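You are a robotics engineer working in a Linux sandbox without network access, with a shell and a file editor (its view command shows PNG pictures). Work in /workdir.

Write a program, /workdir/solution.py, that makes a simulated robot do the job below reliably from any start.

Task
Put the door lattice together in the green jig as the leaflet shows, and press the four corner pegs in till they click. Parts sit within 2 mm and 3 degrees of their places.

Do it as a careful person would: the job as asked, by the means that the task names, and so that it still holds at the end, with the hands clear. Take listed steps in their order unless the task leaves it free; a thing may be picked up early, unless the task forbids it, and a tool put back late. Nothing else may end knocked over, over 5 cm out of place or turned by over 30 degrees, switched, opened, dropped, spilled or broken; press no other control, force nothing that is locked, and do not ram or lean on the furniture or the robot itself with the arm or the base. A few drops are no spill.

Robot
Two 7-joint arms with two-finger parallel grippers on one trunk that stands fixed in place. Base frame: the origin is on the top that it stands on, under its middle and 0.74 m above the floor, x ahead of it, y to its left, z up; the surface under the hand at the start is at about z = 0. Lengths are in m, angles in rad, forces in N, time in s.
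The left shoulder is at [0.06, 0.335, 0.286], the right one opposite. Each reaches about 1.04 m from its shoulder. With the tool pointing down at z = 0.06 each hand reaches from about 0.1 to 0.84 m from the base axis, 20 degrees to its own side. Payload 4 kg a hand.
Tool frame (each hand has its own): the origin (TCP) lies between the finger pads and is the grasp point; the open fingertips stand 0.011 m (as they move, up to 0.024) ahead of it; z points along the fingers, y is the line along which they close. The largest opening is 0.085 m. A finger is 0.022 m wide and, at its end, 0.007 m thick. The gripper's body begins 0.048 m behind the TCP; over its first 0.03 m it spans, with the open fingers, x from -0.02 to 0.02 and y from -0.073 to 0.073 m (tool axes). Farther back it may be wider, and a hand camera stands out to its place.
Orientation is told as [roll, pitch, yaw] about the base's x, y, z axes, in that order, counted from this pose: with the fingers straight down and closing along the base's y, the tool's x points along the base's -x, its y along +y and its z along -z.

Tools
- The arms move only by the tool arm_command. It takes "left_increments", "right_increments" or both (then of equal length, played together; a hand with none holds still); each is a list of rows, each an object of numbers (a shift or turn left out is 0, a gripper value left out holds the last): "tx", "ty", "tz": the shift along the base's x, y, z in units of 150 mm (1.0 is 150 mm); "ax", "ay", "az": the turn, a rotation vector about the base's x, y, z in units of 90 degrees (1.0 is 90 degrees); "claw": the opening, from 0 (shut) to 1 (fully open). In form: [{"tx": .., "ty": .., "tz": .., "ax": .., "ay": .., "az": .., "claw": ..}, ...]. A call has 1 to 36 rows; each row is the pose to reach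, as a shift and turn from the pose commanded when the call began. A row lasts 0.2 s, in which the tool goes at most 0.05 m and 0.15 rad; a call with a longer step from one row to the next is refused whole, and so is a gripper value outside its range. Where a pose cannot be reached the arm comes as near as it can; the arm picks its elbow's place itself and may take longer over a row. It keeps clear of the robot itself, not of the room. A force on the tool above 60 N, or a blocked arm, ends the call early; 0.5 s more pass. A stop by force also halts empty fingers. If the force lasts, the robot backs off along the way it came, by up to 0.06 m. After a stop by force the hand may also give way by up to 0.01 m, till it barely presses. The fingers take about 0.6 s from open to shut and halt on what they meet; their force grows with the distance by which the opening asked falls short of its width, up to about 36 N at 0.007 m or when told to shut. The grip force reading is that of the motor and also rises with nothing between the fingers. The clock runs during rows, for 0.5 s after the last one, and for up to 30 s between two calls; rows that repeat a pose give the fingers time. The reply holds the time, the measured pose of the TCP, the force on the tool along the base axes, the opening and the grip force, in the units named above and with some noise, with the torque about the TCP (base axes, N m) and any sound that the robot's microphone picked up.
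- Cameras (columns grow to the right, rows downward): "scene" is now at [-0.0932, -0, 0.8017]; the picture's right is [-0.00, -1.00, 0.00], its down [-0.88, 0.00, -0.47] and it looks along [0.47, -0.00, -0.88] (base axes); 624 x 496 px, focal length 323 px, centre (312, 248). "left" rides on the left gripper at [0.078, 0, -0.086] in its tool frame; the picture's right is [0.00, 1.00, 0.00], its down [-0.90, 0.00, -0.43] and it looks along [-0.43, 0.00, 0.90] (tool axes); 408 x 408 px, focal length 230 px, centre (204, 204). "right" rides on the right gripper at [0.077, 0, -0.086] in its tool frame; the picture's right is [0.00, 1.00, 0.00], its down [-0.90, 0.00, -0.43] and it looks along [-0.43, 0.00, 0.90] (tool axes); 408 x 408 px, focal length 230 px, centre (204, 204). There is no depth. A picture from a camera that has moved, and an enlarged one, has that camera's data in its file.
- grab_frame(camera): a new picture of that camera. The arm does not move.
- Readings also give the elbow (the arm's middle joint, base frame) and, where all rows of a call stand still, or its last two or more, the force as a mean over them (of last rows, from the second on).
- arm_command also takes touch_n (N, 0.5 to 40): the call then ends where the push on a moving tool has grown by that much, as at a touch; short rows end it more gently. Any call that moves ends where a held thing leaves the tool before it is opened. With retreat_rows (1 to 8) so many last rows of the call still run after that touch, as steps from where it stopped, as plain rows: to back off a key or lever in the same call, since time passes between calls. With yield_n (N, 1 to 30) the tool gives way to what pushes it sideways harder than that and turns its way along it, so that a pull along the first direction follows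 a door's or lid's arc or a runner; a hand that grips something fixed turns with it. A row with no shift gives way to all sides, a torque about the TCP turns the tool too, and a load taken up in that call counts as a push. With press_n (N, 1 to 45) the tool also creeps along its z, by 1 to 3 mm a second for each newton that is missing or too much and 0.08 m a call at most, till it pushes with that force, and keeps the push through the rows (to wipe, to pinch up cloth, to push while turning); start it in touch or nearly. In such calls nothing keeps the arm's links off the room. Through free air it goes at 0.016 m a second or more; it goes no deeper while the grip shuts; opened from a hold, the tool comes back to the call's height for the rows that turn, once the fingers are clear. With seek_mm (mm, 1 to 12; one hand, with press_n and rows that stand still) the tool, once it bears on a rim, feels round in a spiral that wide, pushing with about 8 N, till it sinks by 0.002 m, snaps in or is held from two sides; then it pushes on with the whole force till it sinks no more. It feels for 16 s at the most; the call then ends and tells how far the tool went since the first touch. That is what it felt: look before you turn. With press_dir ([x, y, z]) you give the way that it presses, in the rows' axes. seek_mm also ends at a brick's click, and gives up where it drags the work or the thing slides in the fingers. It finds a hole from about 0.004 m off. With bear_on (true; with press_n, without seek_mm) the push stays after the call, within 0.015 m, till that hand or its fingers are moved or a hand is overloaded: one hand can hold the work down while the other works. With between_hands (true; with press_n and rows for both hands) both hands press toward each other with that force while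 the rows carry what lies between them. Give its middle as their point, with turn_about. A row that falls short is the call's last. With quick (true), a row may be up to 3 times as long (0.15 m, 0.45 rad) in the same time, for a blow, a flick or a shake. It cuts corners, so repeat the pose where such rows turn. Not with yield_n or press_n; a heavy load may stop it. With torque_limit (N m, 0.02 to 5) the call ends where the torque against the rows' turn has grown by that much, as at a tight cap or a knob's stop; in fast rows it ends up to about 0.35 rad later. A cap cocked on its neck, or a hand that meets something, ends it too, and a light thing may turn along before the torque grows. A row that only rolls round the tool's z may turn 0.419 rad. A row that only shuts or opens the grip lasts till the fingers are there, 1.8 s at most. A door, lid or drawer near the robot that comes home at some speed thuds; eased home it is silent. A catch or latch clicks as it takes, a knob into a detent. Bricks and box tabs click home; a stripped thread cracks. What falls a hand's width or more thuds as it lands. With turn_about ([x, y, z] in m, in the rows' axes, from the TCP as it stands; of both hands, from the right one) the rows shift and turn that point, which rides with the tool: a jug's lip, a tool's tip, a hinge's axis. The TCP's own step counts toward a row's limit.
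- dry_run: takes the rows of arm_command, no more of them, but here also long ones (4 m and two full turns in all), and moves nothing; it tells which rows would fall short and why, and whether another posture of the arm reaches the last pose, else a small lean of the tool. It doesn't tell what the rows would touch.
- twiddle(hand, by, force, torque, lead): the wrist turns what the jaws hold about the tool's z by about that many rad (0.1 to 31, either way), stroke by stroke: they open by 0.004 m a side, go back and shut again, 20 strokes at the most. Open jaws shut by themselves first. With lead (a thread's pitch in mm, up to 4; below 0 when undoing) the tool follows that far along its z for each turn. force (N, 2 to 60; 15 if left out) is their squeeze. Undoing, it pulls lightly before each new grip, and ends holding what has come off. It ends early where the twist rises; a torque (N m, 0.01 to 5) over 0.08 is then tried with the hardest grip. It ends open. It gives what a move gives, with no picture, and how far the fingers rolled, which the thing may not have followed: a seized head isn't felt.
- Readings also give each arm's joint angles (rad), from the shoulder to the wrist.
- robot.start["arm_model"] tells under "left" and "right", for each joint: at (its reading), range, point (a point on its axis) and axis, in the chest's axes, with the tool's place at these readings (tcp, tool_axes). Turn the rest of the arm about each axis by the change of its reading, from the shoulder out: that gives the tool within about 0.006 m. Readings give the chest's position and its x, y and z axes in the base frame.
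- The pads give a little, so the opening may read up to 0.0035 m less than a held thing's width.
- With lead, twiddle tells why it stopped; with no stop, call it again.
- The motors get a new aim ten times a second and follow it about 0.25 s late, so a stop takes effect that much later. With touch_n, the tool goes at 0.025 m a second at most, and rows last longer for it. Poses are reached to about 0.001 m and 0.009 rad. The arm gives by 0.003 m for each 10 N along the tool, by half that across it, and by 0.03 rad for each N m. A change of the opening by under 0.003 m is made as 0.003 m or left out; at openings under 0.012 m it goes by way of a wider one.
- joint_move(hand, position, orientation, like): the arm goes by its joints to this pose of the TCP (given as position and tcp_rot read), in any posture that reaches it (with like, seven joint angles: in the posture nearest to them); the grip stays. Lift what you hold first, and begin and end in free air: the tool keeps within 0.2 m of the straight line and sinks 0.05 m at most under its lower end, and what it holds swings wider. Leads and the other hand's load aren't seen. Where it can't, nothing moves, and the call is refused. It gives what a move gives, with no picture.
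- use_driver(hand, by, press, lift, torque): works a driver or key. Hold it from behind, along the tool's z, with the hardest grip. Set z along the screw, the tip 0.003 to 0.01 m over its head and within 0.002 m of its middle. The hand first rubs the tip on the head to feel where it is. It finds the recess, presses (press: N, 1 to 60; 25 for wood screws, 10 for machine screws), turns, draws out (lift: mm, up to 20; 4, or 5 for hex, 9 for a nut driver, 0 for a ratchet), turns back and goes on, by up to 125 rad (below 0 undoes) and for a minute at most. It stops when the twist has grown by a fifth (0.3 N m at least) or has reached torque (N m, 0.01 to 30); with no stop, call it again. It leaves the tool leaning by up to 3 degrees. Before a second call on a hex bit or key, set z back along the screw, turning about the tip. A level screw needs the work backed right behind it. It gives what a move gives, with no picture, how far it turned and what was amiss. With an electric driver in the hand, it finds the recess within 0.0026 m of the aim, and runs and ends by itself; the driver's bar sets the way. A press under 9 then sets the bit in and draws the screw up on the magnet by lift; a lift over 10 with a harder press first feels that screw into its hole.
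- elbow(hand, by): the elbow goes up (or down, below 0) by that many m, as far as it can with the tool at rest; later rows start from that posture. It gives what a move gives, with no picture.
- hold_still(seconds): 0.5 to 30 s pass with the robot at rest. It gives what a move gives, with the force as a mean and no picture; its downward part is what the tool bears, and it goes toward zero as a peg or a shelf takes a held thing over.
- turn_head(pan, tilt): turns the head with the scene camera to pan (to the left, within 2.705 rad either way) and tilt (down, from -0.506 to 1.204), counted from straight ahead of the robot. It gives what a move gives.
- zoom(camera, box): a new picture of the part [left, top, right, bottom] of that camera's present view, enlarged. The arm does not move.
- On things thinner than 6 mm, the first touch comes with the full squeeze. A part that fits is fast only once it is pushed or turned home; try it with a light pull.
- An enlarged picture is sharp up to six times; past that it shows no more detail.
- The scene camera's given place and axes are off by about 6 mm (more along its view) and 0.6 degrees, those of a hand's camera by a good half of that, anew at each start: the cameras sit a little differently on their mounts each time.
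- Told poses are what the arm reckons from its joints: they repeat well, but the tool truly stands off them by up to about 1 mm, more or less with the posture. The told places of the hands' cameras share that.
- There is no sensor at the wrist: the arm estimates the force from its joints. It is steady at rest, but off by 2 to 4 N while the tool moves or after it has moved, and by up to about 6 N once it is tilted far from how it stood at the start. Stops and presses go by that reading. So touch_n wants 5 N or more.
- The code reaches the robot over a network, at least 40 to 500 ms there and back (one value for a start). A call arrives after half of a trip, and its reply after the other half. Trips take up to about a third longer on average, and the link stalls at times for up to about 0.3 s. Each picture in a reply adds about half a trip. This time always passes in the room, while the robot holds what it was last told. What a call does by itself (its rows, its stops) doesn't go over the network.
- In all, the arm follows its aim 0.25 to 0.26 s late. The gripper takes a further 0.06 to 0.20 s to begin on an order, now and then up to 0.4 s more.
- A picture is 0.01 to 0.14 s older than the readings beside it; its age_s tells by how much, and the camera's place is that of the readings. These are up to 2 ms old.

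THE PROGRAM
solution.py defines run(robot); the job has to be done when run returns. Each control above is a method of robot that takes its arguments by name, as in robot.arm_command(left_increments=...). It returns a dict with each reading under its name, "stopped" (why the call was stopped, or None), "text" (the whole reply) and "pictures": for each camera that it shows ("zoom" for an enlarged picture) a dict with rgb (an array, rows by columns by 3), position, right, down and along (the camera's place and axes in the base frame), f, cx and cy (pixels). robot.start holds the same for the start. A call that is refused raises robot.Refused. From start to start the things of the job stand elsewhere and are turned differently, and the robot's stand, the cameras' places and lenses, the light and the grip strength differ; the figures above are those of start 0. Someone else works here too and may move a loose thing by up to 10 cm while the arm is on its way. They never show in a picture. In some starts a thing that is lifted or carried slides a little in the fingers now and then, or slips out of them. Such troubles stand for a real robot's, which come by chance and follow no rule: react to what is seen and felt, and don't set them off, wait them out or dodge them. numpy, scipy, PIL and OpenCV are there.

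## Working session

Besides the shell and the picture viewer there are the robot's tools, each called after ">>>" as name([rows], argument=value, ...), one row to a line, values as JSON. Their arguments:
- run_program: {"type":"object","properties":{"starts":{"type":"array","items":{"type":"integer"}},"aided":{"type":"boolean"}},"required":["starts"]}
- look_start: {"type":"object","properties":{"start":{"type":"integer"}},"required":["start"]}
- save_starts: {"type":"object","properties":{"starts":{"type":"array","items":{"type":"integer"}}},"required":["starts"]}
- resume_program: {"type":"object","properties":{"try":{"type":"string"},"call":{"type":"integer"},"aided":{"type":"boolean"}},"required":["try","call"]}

Start 0 reads:
t: 0.0
left_position: [0.4348, 0.1491, 0.3463]
left_tcp_rot: [0.0, 0.0, 0.0]
left_contact_force: [0.0, 0.0, 0.0]
left_wrist_torque: [0.0, 0.0, 0.0]
left_finger_gap: 0.0853
left_grasp_force: 0.0
left_joint angles: [0.023, 0.304, -0.592, 1.426, 0.168, 1.464, 2.532]
left_elbow: [0.1821, 0.334, 0.6881]
right_position: [0.4292, -0.1661, 0.3059]
right_tcp_rot: [0.0, -0.002, 0.0]
right_contact_force: [0.0, 0.0, 0.0]
right_wrist_torque: [0.0, 0.0, 0.0]
right_finger_gap: 0.0853
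right_grasp_force: 0.1
right_joint angles: [-0.152, 0.328, -0.777, 1.569, 0.236, 1.34, 2.491]
right_elbow: [0.1891, -0.3569, 0.6863]
chest position: [0.0001, 0.0001, 0.2859]
chest axes: [[1.0, 0.0, 0.0], [0.0, 1.0, 0.0], [0.0, 0.0, 1.0]]
head pan, tilt: [0.0, 1.086]
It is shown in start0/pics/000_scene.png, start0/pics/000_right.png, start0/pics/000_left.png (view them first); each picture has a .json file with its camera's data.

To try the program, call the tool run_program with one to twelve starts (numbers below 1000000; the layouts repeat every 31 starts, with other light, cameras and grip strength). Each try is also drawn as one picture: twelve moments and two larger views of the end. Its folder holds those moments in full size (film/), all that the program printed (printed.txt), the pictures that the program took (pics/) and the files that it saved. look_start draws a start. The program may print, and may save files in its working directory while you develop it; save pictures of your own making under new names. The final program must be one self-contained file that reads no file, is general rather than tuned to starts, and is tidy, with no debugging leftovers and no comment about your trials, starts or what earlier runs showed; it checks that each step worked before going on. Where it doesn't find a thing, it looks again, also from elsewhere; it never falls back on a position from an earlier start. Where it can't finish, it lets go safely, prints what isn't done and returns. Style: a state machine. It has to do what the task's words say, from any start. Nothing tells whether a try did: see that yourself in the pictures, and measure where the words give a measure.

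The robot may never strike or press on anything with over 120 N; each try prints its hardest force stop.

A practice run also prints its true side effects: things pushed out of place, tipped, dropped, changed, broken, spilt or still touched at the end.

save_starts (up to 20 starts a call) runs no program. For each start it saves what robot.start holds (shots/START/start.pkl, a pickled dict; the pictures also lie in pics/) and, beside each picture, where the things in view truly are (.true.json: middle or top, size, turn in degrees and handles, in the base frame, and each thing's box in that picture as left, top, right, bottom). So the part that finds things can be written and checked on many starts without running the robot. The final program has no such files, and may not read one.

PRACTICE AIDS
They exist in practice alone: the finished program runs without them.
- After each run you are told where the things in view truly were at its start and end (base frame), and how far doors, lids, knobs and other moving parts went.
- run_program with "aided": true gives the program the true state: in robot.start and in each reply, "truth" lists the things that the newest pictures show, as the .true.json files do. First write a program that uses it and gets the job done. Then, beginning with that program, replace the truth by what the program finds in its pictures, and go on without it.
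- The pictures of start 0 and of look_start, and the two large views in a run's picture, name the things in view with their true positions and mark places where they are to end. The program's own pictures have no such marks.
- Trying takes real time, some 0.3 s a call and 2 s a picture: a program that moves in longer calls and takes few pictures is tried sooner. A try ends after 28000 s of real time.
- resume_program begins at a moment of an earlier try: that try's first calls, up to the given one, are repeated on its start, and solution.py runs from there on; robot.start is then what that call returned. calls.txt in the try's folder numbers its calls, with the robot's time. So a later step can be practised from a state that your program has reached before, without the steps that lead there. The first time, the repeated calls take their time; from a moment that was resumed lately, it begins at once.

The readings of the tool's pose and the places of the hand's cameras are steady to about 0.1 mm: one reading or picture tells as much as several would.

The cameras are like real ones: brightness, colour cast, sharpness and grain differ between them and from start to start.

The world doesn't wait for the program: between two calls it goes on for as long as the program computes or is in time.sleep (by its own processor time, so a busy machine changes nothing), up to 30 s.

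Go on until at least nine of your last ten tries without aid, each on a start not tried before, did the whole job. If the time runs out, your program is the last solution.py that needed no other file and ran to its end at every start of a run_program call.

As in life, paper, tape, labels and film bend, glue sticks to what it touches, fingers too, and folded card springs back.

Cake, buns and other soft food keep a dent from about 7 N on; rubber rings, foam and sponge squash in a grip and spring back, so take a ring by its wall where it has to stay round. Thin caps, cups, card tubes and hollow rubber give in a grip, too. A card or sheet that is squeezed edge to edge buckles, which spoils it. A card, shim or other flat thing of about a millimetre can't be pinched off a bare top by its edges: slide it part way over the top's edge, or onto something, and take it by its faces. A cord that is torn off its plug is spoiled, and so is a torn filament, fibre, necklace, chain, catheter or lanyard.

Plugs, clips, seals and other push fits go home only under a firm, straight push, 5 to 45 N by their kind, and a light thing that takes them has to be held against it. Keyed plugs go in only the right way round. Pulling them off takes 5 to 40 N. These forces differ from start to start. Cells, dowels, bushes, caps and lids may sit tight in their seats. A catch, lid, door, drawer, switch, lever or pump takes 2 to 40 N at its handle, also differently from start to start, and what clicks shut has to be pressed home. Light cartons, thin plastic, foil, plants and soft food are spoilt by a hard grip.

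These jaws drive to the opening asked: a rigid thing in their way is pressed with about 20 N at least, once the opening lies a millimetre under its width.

```bash
cd /workdir && ls -laR . | head -100 && cat start0/pics/*.json
```

```text
.:
total 16
drwxr-xr-x  4 agent agent 4096 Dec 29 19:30 .
drwxr-xr-x 22 root  root  4096 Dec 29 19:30 ..
drwxr-xr-x  2 agent agent 4096 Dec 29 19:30 pics
drwxr-xr-x  3 agent agent 4096 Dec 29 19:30 start0

./pics:
total 8
drwxr-xr-x 2 agent agent 4096 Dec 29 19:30 .
drwxr-xr-x 4 agent agent 4096 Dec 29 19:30 ..

./start0:
total 12
drwxr-xr-x 3 agent agent 4096 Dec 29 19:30 .
drwxr-xr-x 4 agent agent 4096 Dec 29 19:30 ..
drwxr-xr-x 2 agent agent 4096 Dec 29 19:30 pics

./start0/pics:
total 784
drwxr-xr-x 2 agent agent   4096 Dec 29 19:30 .
drwxr-xr-x 3 agent agent   4096 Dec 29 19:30 ..
-rw-r--r-- 1 agent agent    191 Jan  1  1970 000_left.json
-rw-r--r-- 1 agent agent 196998 Jan  1  1970 000_left.png
-rw-r--r-- 1 agent agent    198 Jan  1  1970 000_right.json
-rw-r--r-- 1 agent agent 199307 Jan  1  1970 000_right.png
-rw-r--r-- 1 agent agent    194 Jan  1  1970 000_scene.json
-rw-r--r-- 1 agent agent 377346 Jan  1  1970 000_scene.png
{"position": [0.3565, 0.149, 0.4328], "right": [0.0, 1.0, -0.0004], "down": [0.9024, 0.0002, 0.4309], "along": [0.4309, -0.0004, -0.9024], "f": 229.9, "cx": 204.0, "cy": 204.0, "age_s": 0.02}{"position": [0.3526, -0.1668, 0.3919], "right": [-0.0006, 1.0, -0.0005], "down": [0.9017, 0.0008, 0.4323], "along": [0.4323, -0.0001, -0.9017], "f": 229.9, "cx": 204.0, "cy": 204.0, "age_s": 0.052}{"position": [-0.0932, -0.0, 0.8017], "right": [-0.0006, -1.0, 0.0], "down": [-0.8846, 0.0006, -0.4663], "along": [0.4663, -0.0003, -0.8846], "f": 323.0, "cx": 312.0, "cy": 248.0, "age_s": 0.02}
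```

View /workdir/start0/pics/000_scene.png

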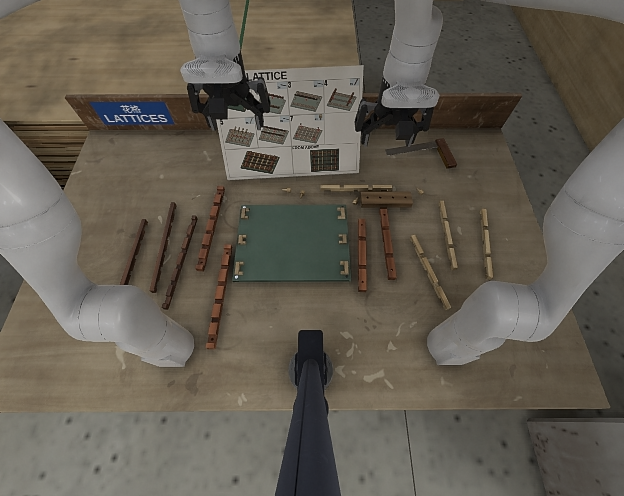

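View /workdir/start0/pics/000_right.png

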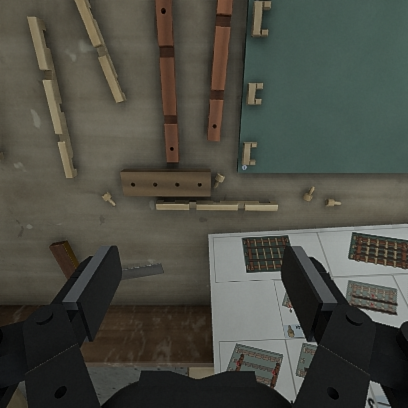

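View /workdir/start0/pics/000_left.png

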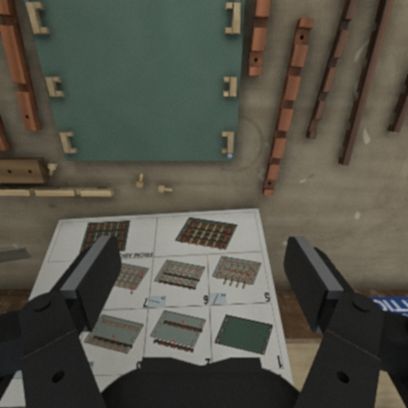

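>>> look_start(start=0)

```text
t: 0.0
left_position: [0.4348, 0.1491, 0.3463]
left_tcp_rot: [0.0, 0.0, 0.0]
left_contact_force: [0.0, 0.0, 0.0]
left_wrist_torque: [0.0, 0.0, 0.0]
left_finger_gap: 0.0853
left_grasp_force: 0.0
left_joint angles: [0.023, 0.304, -0.592, 1.426, 0.168, 1.464, 2.532]
left_elbow: [0.1821, 0.334, 0.6881]
right_position: [0.4292, -0.1661, 0.3059]
right_tcp_rot: [0.0, -0.002, 0.0]
right_contact_force: [0.0, 0.0, 0.0]
right_wrist_torque: [0.0, 0.0, 0.0]
right_finger_gap: 0.0853
right_grasp_force: 0.1
right_joint angles: [-0.152, 0.328, -0.777, 1.569, 0.236, 1.34, 2.491]
right_elbow: [0.1891, -0.3569, 0.6863]
chest position: [0.0001, 0.0001, 0.2859]
chest axes: [[1.0, 0.0, 0.0], [0.0, 1.0, 0.0], [0.0, 0.0, 1.0]]
head pan, tilt: [0.0, 1.086]
pictures: runs/001_start0/pics/000_scene.png, runs/001_start0/pics/000_right.png, runs/001_start0/pics/000_left.png
```

>>> save_starts(starts=[0,1,2,3,4,5,6,7,8,9,10,11,12,13,14,15])

```text
shots/0: start.pkl, 
shots/1: start.pkl, 
shots/2: start.pkl, 
shots/3: start.pkl, 
shots/4: start.pkl, 
shots/5: start.pkl, 
shots/6: start.pkl, 
shots/7: start.pkl, 
shots/8: start.pkl, 
shots/9: start.pkl, 
shots/10: start.pkl, 
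shots/11: start.pkl, 
shots/12: start.pkl, 
shots/13: start.pkl, 
shots/14: start.pkl, 
shots/15: start.pkl, 
```

```bash
cd /workdir && ls -R runs shots/0 && cat shots/0/pics/*scene*.true.json; python3 -c "
import pickle
s=pickle.load(open('shots/0/start.pkl','rb'))
for k,v in s.items():
    if k!='pictures': print(k,':',v)
print({k:{kk:(vv.shape if hasattr(vv,'shape') else vv) for kk,vv in v.items()} for k,v in s['pictures'].items()})
"; nproc; free -g; python3 --version; pip list 2>/dev/null
```

```text
runs:
001_start0

runs/001_start0:
pics

runs/001_start0/pics:
000_left.json
000_left.png
000_right.json
000_right.png
000_scene.json
000_scene.png

shots/0:
pics
start.pkl

shots/0/pics:
000_left.json
000_left.png
000_right.json
000_right.png
000_scene.json
000_scene.png
stopped : None
text : t: 0.0
left_position: [0.4348, 0.1491, 0.3463]
left_tcp_rot: [0.0, 0.0, 0.0]
left_contact_force: [0.0, 0.0, 0.0]
left_wrist_torque: [0.0, 0.0, 0.0]
left_finger_gap: 0.0853
left_grasp_force: 0.0
left_joint angles: [0.023, 0.304, -0.592, 1.426, 0.168, 1.464, 2.532]
left_elbow: [0.1821, 0.334, 0.6881]
right_position: [0.4292, -0.1661, 0.3059]
right_tcp_rot: [0.0, -0.002, 0.0]
right_contact_force: [0.0, 0.0, 0.0]
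right_wrist_torque: [0.0, 0.0, 0.0]
right_finger_gap: 0.0853
right_grasp_force: 0.1
right_joint angles: [-0.152, 0.328, -0.777, 1.569, 0.236, 1.34, 2.491]
right_elbow: [0.1891, -0.3569, 0.6863]
chest position: [0.0001, 0.0001, 0.2859]
chest axes: [[1.0, 0.0, 0.0], [0.0, 1.0, 0.0], [0.0, 0.0, 1.0]]
head pan, tilt: [0.0, 1.086]
t : 0.0
left_position : [0.4348, 0.1491, 0.3463]
left_tcp_rot : [0.0, 0.0, 0.0]
left_contact_force : [0.0, 0.0, 0.0]
left_wrist_torque : [0.0, 0.0, 0.0]
left_finger_gap : 0.0853
left_grasp_force : 0.0
left_joint angles : [0.023, 0.304, -0.592, 1.426, 0.168, 1.464, 2.532]
left_elbow : [0.1821, 0.334, 0.6881]
right_position : [0.4292, -0.1661, 0.3059]
right_tcp_rot : [0.0, -0.002, 0.0]
right_contact_force : [0.0, 0.0, 0.0]
right_wrist_torque : [0.0, 0.0, 0.0]
right_finger_gap : 0.0853
right_grasp_force : 0.1
right_joint angles : [-0.152, 0.328, -0.777, 1.569, 0.236, 1.34, 2.491]
right_elbow : [0.1891, -0.3569, 0.6863]
chest position : [0.0001, 0.0001, 0.2859]
chest axes : [[1.0, 0.0, 0.0], [0.0, 1.0, 0.0], [0.0, 0.0, 1.0]]
head pan, tilt : [0.0, 1.086]
arm_model : {'left': {'at': [0.02251, 0.30334, -0.59079, 1.42524, 0.16808, 1.46381, 2.5316], 'range': [[-3.05433, 3.05433], [-2.19911, 2.19911], [-3.05433, 3.05433], [0.03491, 2.53073], [-3.05433, 3.05433], [-2.04204, 2.04204], [-3.05433, 3.05433]], 'point': [[0.06, 0.33, -0.1283], [0.0601, 0.3354, 0.0], [0.1231, 0.3403, 0.2008], [0.1824, 0.3337, 0.4026], [0.3488, 0.2097, 0.3814], [0.435, 0.1492, 0.3701], [0.4348, 0.1491, 0.2026]], 'axis': [[0.0, 0.0, -1.0], [0.0225, 0.9997, 0.0], [0.2987, -0.0067, 0.9543], [0.5502, 0.8183, -0.1664], [0.8149, -0.5697, -0.107], [0.573, 0.8196, -0.0001], [-0.0003, 0.0001, -1.0]], 'slides': [False, False, False, False, False, False, False], 'tcp': [0.4348, 0.1491, 0.0606],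 'tool_axes': [[-1.0, 0.0001, 0.0003], [0.0001, 1.0, 0.0001], [-0.0003, 0.0001, -1.0]]}, 'right': {'at': [-0.15202, 0.32847, -0.77632, 1.56853, 0.23492, 1.33954, 2.49076], 'range': [[-3.05433, 3.05433], [-2.19911, 2.19911], [-3.05433, 3.05433], [0.03491, 2.53073], [-3.05433, 3.05433], [-2.04204, 2.04204], [-3.05433, 3.05433]], 'point': [[0.06, -0.33, -0.1283], [0.0592, -0.3353, 0.0], [0.1253, -0.3519, 0.1992], [0.1889, -0.357, 0.3997], [0.3468, -0.2289, 0.3537], [0.4288, -0.1662, 0.3295], [0.4289, -0.1661, 0.1621]], 'axis': [[0.0, 0.0, 1.0], [0.1514, 0.9885, 0.0], [-0.3189, 0.0488, -0.9465], [-0.5475, 0.8057, 0.226], [-0.7744, -0.5902, 0.228], [-0.6062, 0.7953, -0.0007], [-0.0014, -0.0002, 1.0]], 'slides': [False, False, False, False, False, False, False], 'tcp': [0.4291, -0.166, 0.02], 'tool_axes': [[-1.0, -0.0005, -0.0014], [-0.0005, 1.0, 0.0002], [0.0014, 0.0002, -1.0]]}}
{'scene': {'position': (3,), 'right': (3,), 'down': (3,), 'along': (3,), 'f': 323.0, 'cx': 312.0, 'cy': 248.0, 'age_s': 0.02, 'rgb': (496, 624, 3)}, 'right': {'position': (3,), 'right': (3,), 'down': (3,), 'along': (3,), 'f': 229.9, 'cx': 204.0, 'cy': 204.0, 'age_s': 0.052, 'rgb': (408, 408, 3)}, 'left': {'position': (3,), 'right': (3,), 'down': (3,), 'along': (3,), 'f': 229.9, 'cx': 204.0, 'cy': 204.0, 'age_s': 0.02, 'rgb': (408, 408, 3)}}
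2
               total        used        free      shared  buff/cache   available
Mem:               3           0           3           0           0           3
Swap:              0           0           0
Python 3.13.15cat: 'shots/0/pics/*scene*.true.json': No such file or directory
```

View /workdir/runs/001_start0/pics/000_scene.png

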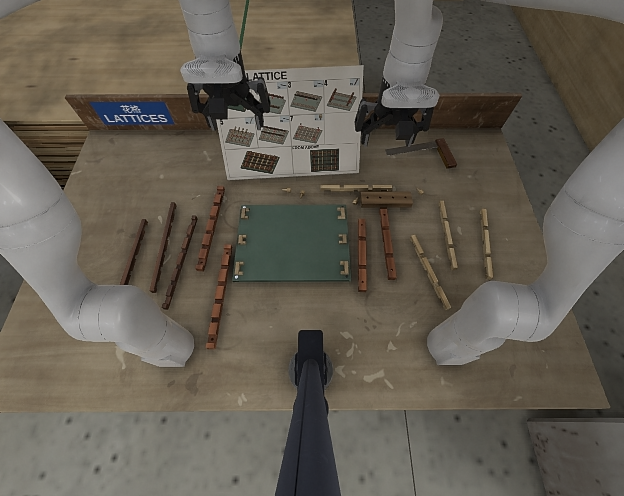

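```bash
cd /workdir && find shots -name '*true*' | head; python3 -c "
import numpy, scipy, cv2, PIL
print(numpy.__version__, scipy.__version__, cv2.__version__, PIL.__version__)
from PIL import Image
import pickle
for k in range(2):
    W=Image.new('RGB',(624*3,496*2))
    for i in range(6):
        W.paste(Image.open(f'shots/{k*6+i+1}/pics/000_scene.png'),((i%3)*624,(i//3)*496))
    W.save(f'pics/sheet{k}.png')
for i in range(16):
    s=pickle.load(open(f'shots/{i}/start.pkl','rb'))
    p=s['pictures']
    print(i,s['left_position'],s['right_position'],s['chest position'],s['head pan, tilt'],p['scene']['position'],p['scene']['f'],p['left']['f'],p['right']['f'],p['scene']['rgb'].shape)
"; which gcc g++ cc; python3 -c "import matplotlib"; python3 -c "import torch"; python3 -c "import sklearn"; python3 -c "import numba"; python3 -c "import mujoco"
```

```text
2.3.5 1.16.1 4.12.0 12.3.0
0 [0.4348, 0.1491, 0.3463] [0.4292, -0.1661, 0.3059] [0.0001, 0.0001, 0.2859] [0.0, 1.086] [-0.0932 -0.      0.8017] 323.0 229.9 229.9 (496, 624, 3)
1 [0.5418, 0.0432, 0.3157] [0.3528, -0.2947, 0.3466] [-0.0001, -0.0001, 0.2859] [-0.021, 1.14] [-0.0973 -0.0013  0.7981] 320.8 229.9 229.9 (496, 624, 3)
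2 [0.5061, 0.2977, 0.315] [0.4379, -0.1382, 0.3479] [-0.0001, -0.0002, 0.2857] [0.007, 1.035] [-8.950e-02  5.000e-04  8.052e-01] 294.0 229.9 229.9 (496, 624, 3)
3 [0.4214, 0.1844, 0.3409] [0.495, -0.2248, 0.2744] [0.0, -0.0, 0.2857] [-0.03, 0.89] [-0.0803 -0.0023  0.816 ] 266.8 229.9 229.9 (496, 624, 3)
4 [0.4335, 0.1537, 0.3358] [0.4791, -0.2565, 0.27] [-0.0001, 0.0001, 0.2857] [0.119, 1.201] [-0.1024  0.0069  0.7945] 294.9 229.9 229.9 (496, 624, 3)
5 [0.4262, 0.1731, 0.2937] [0.4076, -0.2126, 0.341] [-0.0, -0.0001, 0.2858] [-0.035, 1.086] [-0.0933 -0.0023  0.8016] 253.0 229.9 229.9 (496, 624, 3)
6 [0.4296, 0.164, 0.2546] [0.4275, -0.1685, 0.2862] [-0.0, -0.0001, 0.2859] [0.0, 1.159] [-9.88e-02 -1.00e-04  7.97e-01] 301.9 229.9 229.9 (496, 624, 3)
7 [0.5374, 0.0805, 0.3031] [0.4621, -0.2867, 0.2804] [0.0001, -0.0001, 0.2857] [0.117, 1.145] [-0.098   0.0073  0.7979] 234.4 229.9 229.9 (496, 624, 3)
8 [0.4492, 0.0983, 0.2888] [0.4592, -0.2908, 0.3495] [-0.0001, -0.0001, 0.2858] [0.192, 1.147] [-0.0988  0.0119  0.7978] 317.3 229.9 229.9 (496, 624, 3)
9 [0.4285, 0.1669, 0.3264] [0.4373, -0.142, 0.2479] [0.0, 0.0, 0.2857] [0.089, 1.117] [-0.0958  0.0057  0.7996] 253.3 229.9 229.9 (496, 624, 3)
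10 [0.4304, 0.161, 0.2708] [0.4878, -0.24, 0.2563] [0.0, -0.0001, 0.2856] [-0.07, 1.051] [-0.0909 -0.0048  0.804 ] 260.8 229.9 229.9 (496, 624, 3)
11 [0.4342, 0.1528, 0.3443] [0.3994, -0.2281, 0.2831] [-0.0001, -0.0, 0.2856] [0.065, 1.093] [-0.0939  0.0043  0.8012] 291.7 229.9 229.9 (496, 624, 3)
12 [0.4355, 0.1489, 0.3263] [0.4357, -0.1457, 0.3346] [0.0, 0.0, 0.2859] [0.052, 1.079] [-0.0928  0.0036  0.8022] 261.5 229.9 229.9 (496, 624, 3)
13 [0.4266, 0.1708, 0.3186] [0.4091, -0.2094, 0.3413] [-0.0, 0.0002, 0.2857] [-0.054, 1.065] [-0.0918 -0.0037  0.803 ] 252.3 229.9 229.9 (496, 624, 3)
14 [0.4378, 0.1404, 0.2937] [0.4743, -0.2641, 0.2581] [0.0, -0.0, 0.2858] [-0.051, 1.201] [-0.1021 -0.0029  0.7945] 277.3 229.9 229.9 (496, 624, 3)
15 [0.4519, 0.0851, 0.287] [0.4612, -0.2881, 0.2759] [0.0002, -0.0, 0.2857] [-0.01, 1.063] [-9.160e-02 -8.000e-04  8.032e-01] 254.0 229.9 229.9 (496, 624, 3)which: no gcc in (/usr/local/sbin:/usr/local/bin:/usr/sbin:/usr/bin:/sbin:/bin)
which: no g++ in (/usr/local/sbin:/usr/local/bin:/usr/sbin:/usr/bin:/sbin:/bin)
which: no cc in (/usr/local/sbin:/usr/local/bin:/usr/sbin:/usr/bin:/sbin:/bin)
Traceback (most recent call last):
  File "<string>", line 1, in <module>
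    import matplotlib
ModuleNotFoundError: No module named 'matplotlib'
Traceback (most recent call last):
  File "<string>", line 1, in <module>
    import torch
ModuleNotFoundError: No module named 'torch'
Traceback (most recent call last):
  File "<string>", line 1, in <module>
    import sklearn
ModuleNotFoundError: No module named 'sklearn'
Traceback (most recent call last):
  File "<string>", line 1, in <module>
    import numba
ModuleNotFoundError: No module named 'numba'
```

View /workdir/pics/sheet0.png

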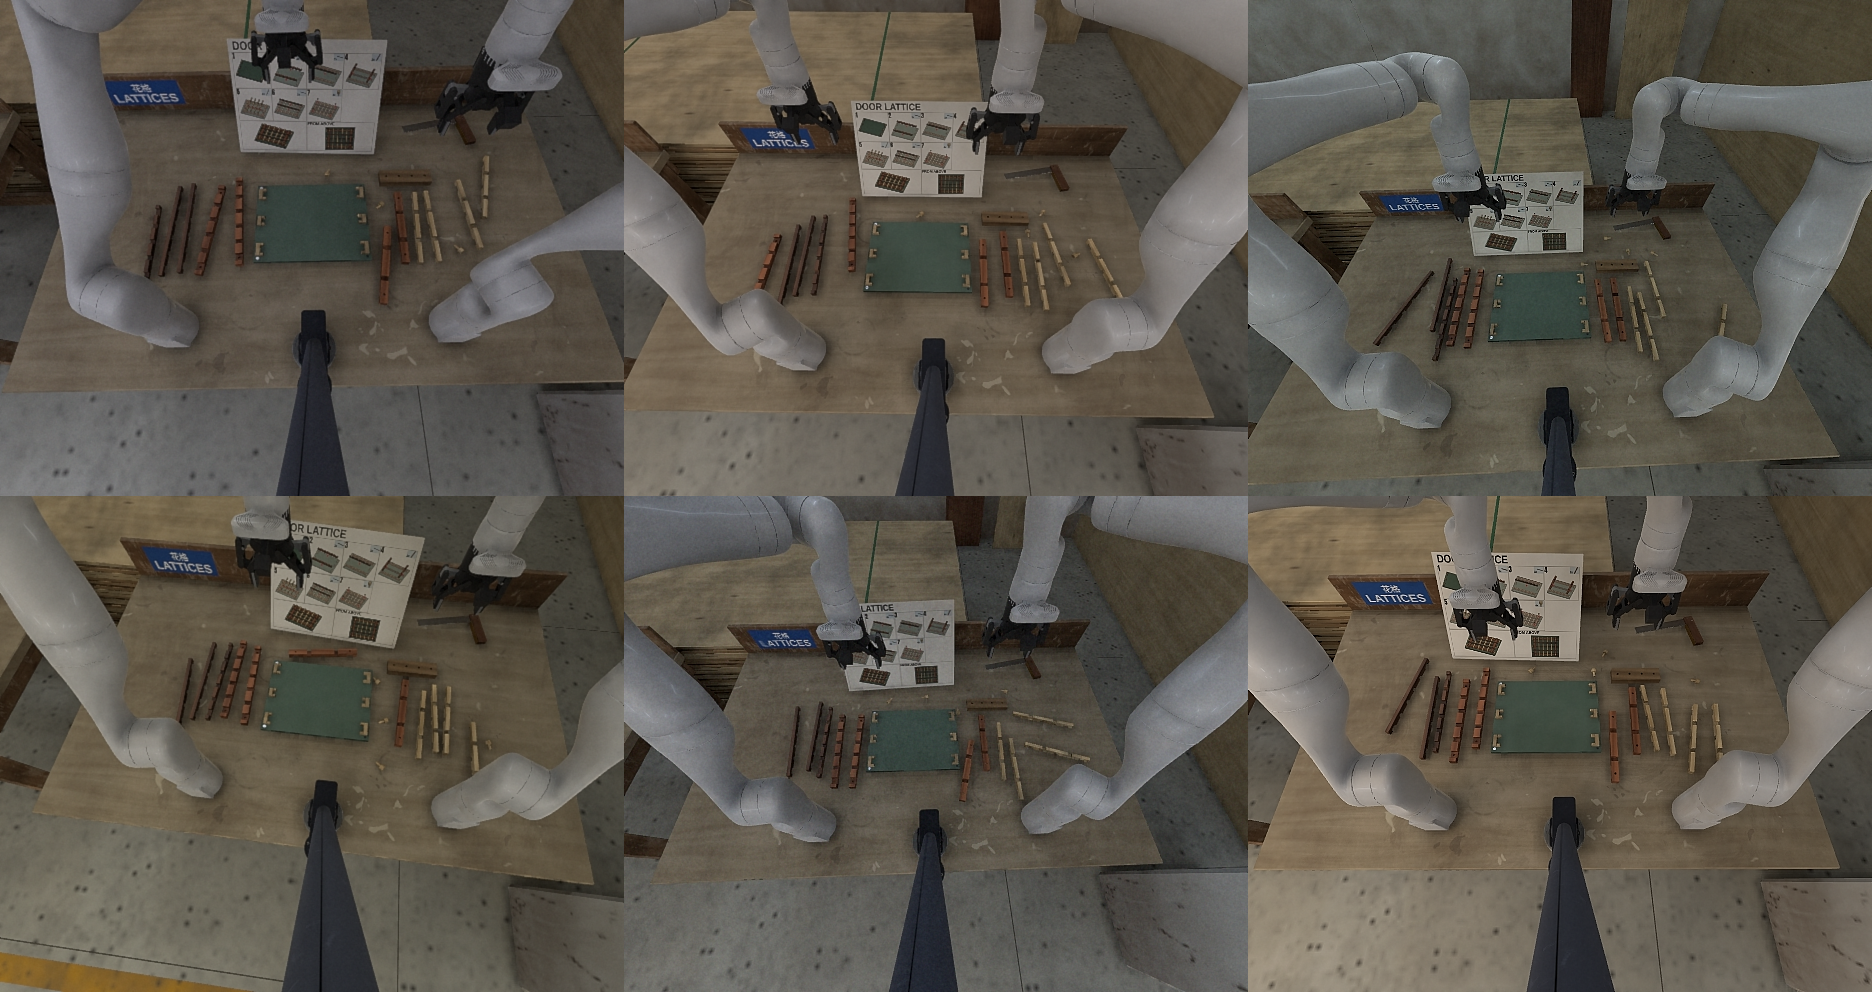

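View /workdir/pics/sheet1.png

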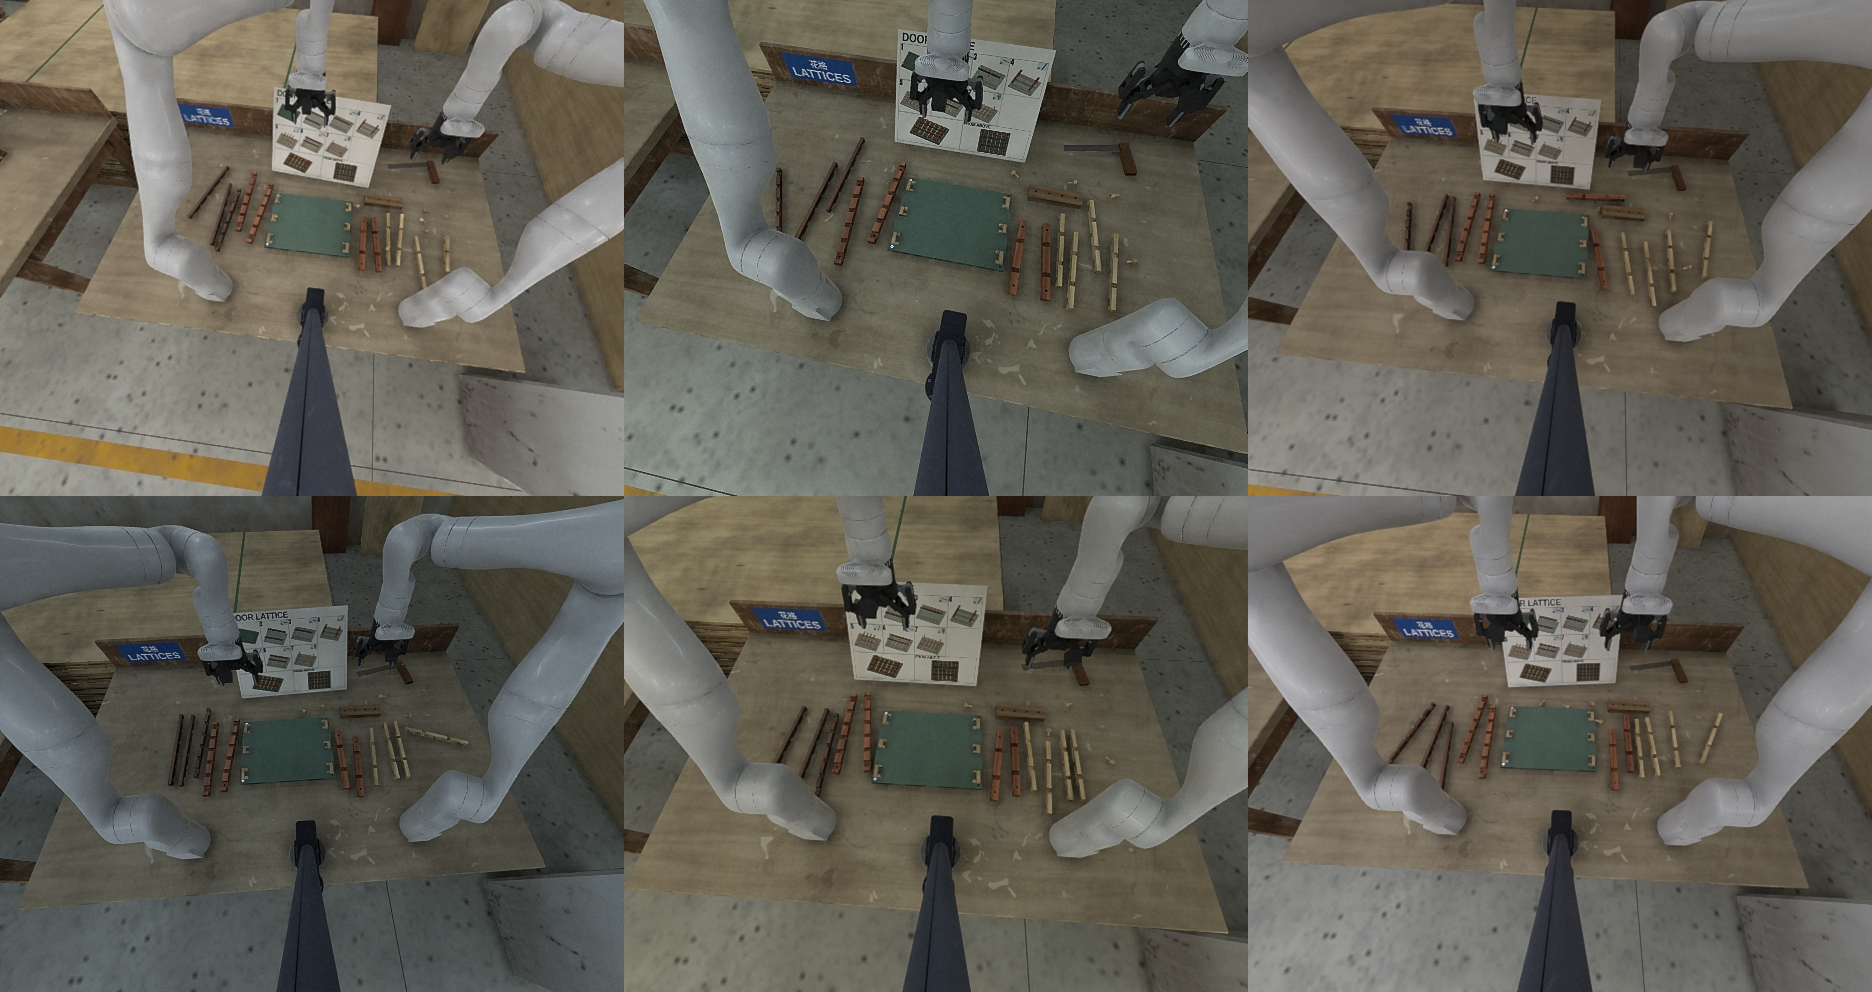

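```bash
cd /workdir && cat > solution.py <<'EOF'
import numpy as np, pickle
def run(robot):
    print({k:v for k,v in robot.start.items() if k not in('pictures','arm_model','text')})
    def mv(l,r):
        n=int(max(np.linalg.norm(l),np.linalg.norm(r))/0.04)+1
        f=lambda d:[dict(tx=d[0]/.15*(i+1)/n,ty=d[1]/.15*(i+1)/n,tz=d[2]/.15*(i+1)/n) for i in range(n)]
        return robot.arm_command(left_increments=f(l),right_increments=f(r))
    r=mv([0,0.25,0],[0,-0.25,0])
    print(r['text']); print(r.keys(), r['pictures'].keys()); print(r.get('truth'))
    for box in ([215,60,365,185],[215,75,295,135],[285,75,365,135],[215,110,295,160],[265,110,345,160],[225,140,295,182],[290,140,360,182],[225,195,360,290],[110,180,240,350],[340,180,500,320]):
        r=robot.zoom(camera='scene',box=box)
        print(r['text']); z=r['pictures']['zoom']; print({k:(v.shape if k=='rgb' else v) for k,v in z.items()})
        print(r.get('truth'))
EOF
```

```text
(no output)
```

>>> run_program(starts=[0], aided=true)

```text
start 0: the program ran to its end; ended at 5 s after 11 calls; force stops 0; side effects: none; picture: runs/003_start0/film.png
truly, at the start (base frame, m): 
truly, at the end (base frame, m): 
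 -1.e+00,  0.e+00]), 'down': array([-8.846e-01,  6.000e-04, -4.663e-01]), 'along': array([ 4.663e-01, -3.000e-04, -8.846e-01]), 'f': 2519.8, 'cx': 210.6, 'cy': 1363.4, 'age_s': 0.034, 'rgb': (496, 624, 3)}
[]
7.80 times; it has an f, cx and cy of its own
{'position': array([-0.0932, -0.    ,  0.8017]), 'right': array([-6.e-04, -1.e+00,  0.e+00]), 'down': array([-8.846e-01,  6.000e-04, -4.663e-01]), 'along': array([ 4.663e-01, -3.000e-04, -8.846e-01]), 'f': 2519.8, 'cx': 756.6, 'cy': 1129.4, 'age_s': 0.04, 'rgb': (496, 624, 3)}
[]
7.80 times; it has an f, cx and cy of its own
{'position': array([-0.0932, -0.    ,  0.8017]), 'right': array([-6.e-04, -1.e+00,  0.e+00]), 'down': array([-8.846e-01,  6.000e-04, -4.663e-01]), 'along': array([ 4.663e-01, -3.000e-04, -8.846e-01]), 'f': 2519.8, 'cx': 366.6, 'cy': 1129.4, 'age_s': 0.045, 'rgb': (496, 624, 3)}
[]
8.92 times; it has an f, cx and cy of its own
{'position': array([-0.0932, -0.    ,  0.8017]), 'right': array([-6.e-04, -1.e+00,  0.e+00]), 'down': array([-8.846e-01,  6.000e-04, -4.663e-01]), 'along': array([ 4.663e-01, -3.000e-04, -8.846e-01]), 'f': 2879.7, 'cx': 775.5, 'cy': 1023.5, 'age_s': 0.018, 'rgb': (496, 624, 3)}
[]
8.92 times; it has an f, cx and cy of its own
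{'position': array([-0.0932, -0.    ,  0.8017]), 'right': array([-6.e-04, -1.e+00,  0.e+00]), 'down': array([-8.846e-01,  6.000e-04, -4.663e-01]), 'along': array([ 4.663e-01, -3.000e-04, -8.846e-01]), 'f': 2879.7, 'cx': 196.1, 'cy': 1023.5, 'age_s': 0.047, 'rgb': (496, 624, 3)}
[]
4.62 times; it has an f, cx and cy of its own
{'position': array([-0.0932, -0.    ,  0.8017]), 'right': array([-6.e-04, -1.e+00,  0.e+00]), 'down': array([-8.846e-01,  6.000e-04, -4.663e-01]), 'along': array([ 4.663e-01, -3.000e-04, -8.846e-01]), 'f': 1493.2, 'cx': 402.1, 'cy': 273.4, 'age_s': 0.019, 'rgb': (496, 624, 3)}
[]
2.92 times; it has an f, cx and cy of its own
{'position': array([-0.0932, -0.    ,  0.8017]), 'right': array([-6.e-04, -1.e+00,  0.e+00]), 'down': array([-8.846e-01,  6.000e-04, -4.663e-01]), 'along': array([ 4.663e-01, -3.000e-04, -8.846e-01]), 'f': 942.5, 'cx': 711.7, 'cy': 198.4, 'age_s': 0.035, 'rgb': (496, 624, 3)}
[]
3.54 times; it has an f, cx and cy of its own
{'position': array([-0.0932, -0.    ,  0.8017]), 'right': array([-6.e-04, -1.e+00,  0.e+00]), 'down': array([-8.846e-01,  6.000e-04, -4.663e-01]), 'along': array([ 4.663e-01, -3.000e-04, -8.846e-01]), 'f': 1144.5, 'cx': -70.6, 'cy': 240.9, 'age_s': 0.041, 'rgb': (496, 624, 3)}
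[]
```

```bash
cd /workdir && ls -R runs/003_start0 && cat runs/003_start0/calls.txt && head -c 3000 runs/003_start0/printed.txt
```

```text
runs/003_start0:
calls.txt
film
film.png
pics
printed.txt
solution.py

runs/003_start0/film:
00_0s.png
01_0s.png
02_0s.png
03_5s.png
04_5s.png
05_5s.png
06_5s.png
07_5s.png
08_5s.png
09_5s.png
10_5s.png
11_5s.png

runs/003_start0/pics:
000_left.json
000_left.png
000_right.json
000_right.png
000_scene.json
000_scene.png
002_zoom.json
002_zoom.png
003_zoom.json
003_zoom.png
004_zoom.json
004_zoom.png
005_zoom.json
005_zoom.png
006_zoom.json
006_zoom.png
007_zoom.json
007_zoom.png
008_zoom.json
008_zoom.png
009_zoom.json
009_zoom.png
010_zoom.json
010_zoom.png
011_zoom.json
011_zoom.png
1 2.9 s arm_command
2 3.1 s zoom
3 3.3 s zoom
4 3.6 s zoom
5 3.8 s zoom
6 4.0 s zoom
7 4.3 s zoom
8 4.5 s zoom
9 4.8 s zoom
10 5.0 s zoom
11 5.2 s zoom
{'stopped': None, 't': 0.0, 'left_position': [0.4348, 0.1491, 0.3463], 'left_tcp_rot': [0.0, 0.0, 0.0], 'left_contact_force': [0.0, 0.0, 0.0], 'left_wrist_torque': [0.0, 0.0, 0.0], 'left_finger_gap': 0.0853, 'left_grasp_force': 0.0, 'left_joint angles': [0.023, 0.304, -0.592, 1.426, 0.168, 1.464, 2.532], 'left_elbow': [0.1821, 0.334, 0.6881], 'right_position': [0.4292, -0.1661, 0.3059], 'right_tcp_rot': [0.0, -0.002, 0.0], 'right_contact_force': [0.0, 0.0, 0.0], 'right_wrist_torque': [0.0, 0.0, 0.0], 'right_finger_gap': 0.0853, 'right_grasp_force': 0.1, 'right_joint angles': [-0.152, 0.328, -0.777, 1.569, 0.236, 1.34, 2.491], 'right_elbow': [0.1891, -0.3569, 0.6863], 'chest position': [0.0001, 0.0001, 0.2859], 'chest axes': [[1.0, 0.0, 0.0], [0.0, 1.0, 0.0], [0.0, 0.0, 1.0]], 'head pan, tilt': [0.0, 1.086], 'truth': []}
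t: 2.9
left_position: [0.4343, 0.3994, 0.3466]
left_tcp_rot: [0.0, 0.0, 0.0]
left_contact_force: [0.4, -0.5, 0.4]
left_wrist_torque: [0.11, 0.07, -0.03]
left_finger_gap: 0.0853
left_grasp_force: 0.1
left_joint angles: [-0.937, 0.298, -1.009, 1.524, 0.253, 1.459, 3.063]
left_elbow: [0.1241, 0.431, 0.69]
right_position: [0.4288, -0.4154, 0.3055]
right_tcp_rot: [0.0, -0.002, 0.0]
right_contact_force: [1.1, 0.1, -0.5]
right_wrist_torque: [0.13, 0.09, 0.02]
right_finger_gap: 0.0853
right_grasp_force: 0.0
right_joint angles: [-1.012, 0.337, -1.052, 1.639, 0.3, 1.34, 3.056]
right_elbow: [0.124, -0.448, 0.6849]
left joints allow a turn about the tool's z of: [0.698, -6.283]
right joints allow a turn about the tool's z of: [6.283, -0.873]
chest position: [0.0001, 0.0001, 0.2859]
chest axes: [[1.0, 0.0, 0.0], [0.0, 1.0, 0.0], [0.0, 0.0, 1.0]]
head pan, tilt: [0.0, 1.086]
dict_keys(['stopped', 'text', 't', 'left_position', 'left_tcp_rot', 'left_contact_force', 'left_wrist_torque', 'left_finger_gap', 'left_grasp_force', 'left_joint angles', 'left_elbow', 'right_position', 'right_tcp_rot', 'right_contact_force', 'right_wrist_torque', 'right_finger_gap', 'right_grasp_force', 'right_joint angles', 'right_elbow', "left joints allow a turn about the tool's z of", "right joints allow a turn about the tool's z of", 'chest position', 'chest axes', 'head pan, tilt', 'truth', 'pictures']) dict_keys([])
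[]
3.97 times; it has an f, cx and cy of its own
{'position': array([-0.0932, -0.    ,  0.8017]), 'right': array([-6.e-04, -1.e+00,  0.e+00]), 'down': array([-8.846e-01,  6.000e-04, -4.663e-01]), 'along': array([ 4.663e-01, -3.000e-04, -8.846e-01]), 'f': 1281.9, 'cx': 399.3, 'cy': 746.0, 'age_s': 0.022, 'rgb': (496, 624, 3)}
[]
7.80 times; it has an f, cx and cy of its own
{'position': array([-0.0932, -0.    ,  0.8017]), 'right': array([-6.e-04, -1.e+00,  0.e+00]), 'down': array([-8.846e-01,  6.000e-04, -4.663e-01]), 'along': array([ 4.663e-01, -3.000e-04, -8.846e-01]), 'f': 2519.8, 'cx': 756.6, 'cy': 1363.4, 'age_s': 0.028, 'rgb': (496, 624, 3)}
[]
7.80 times; it has an f, cx and cy of its own
{'position': array([-0.0932, -0.    ,  0.8017]), 'right': ar
```

View /workdir/runs/003_start0/pics/002_zoom.png

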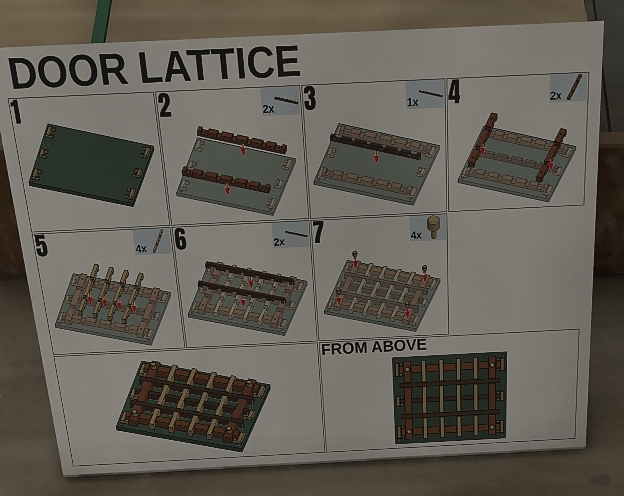

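```bash
cd /workdir && cat > sheet.py <<'EOF'
import sys
from PIL import Image
def sheet(out, files, cols=3, scale=1.0):
    ims=[Image.open(f).convert('RGB') for f in files]
    w=max(i.width for i in ims); h=max(i.height for i in ims)
    rows=(len(ims)+cols-1)//cols
    W=Image.new('RGB',(w*cols,h*rows))
    for k,i in enumerate(ims): W.paste(i,((k%cols)*w,(k//cols)*h))
    if scale!=1: W=W.resize((int(W.width*scale),int(W.height*scale)),Image.LANCZOS)
    W.save(out)
if __name__=='__main__':
    sheet(sys.argv[1],sys.argv[4:],int(sys.argv[2]),float(sys.argv[3]))
EOF
python3 sheet.py pics/a.png 3 1 runs/003_start0/pics/00[3-8]_zoom.png; python3 sheet.py pics/b.png 3 1 runs/003_start0/pics/009_zoom.png runs/003_start0/pics/01*_zoom.png
```

```text
(no output)
```

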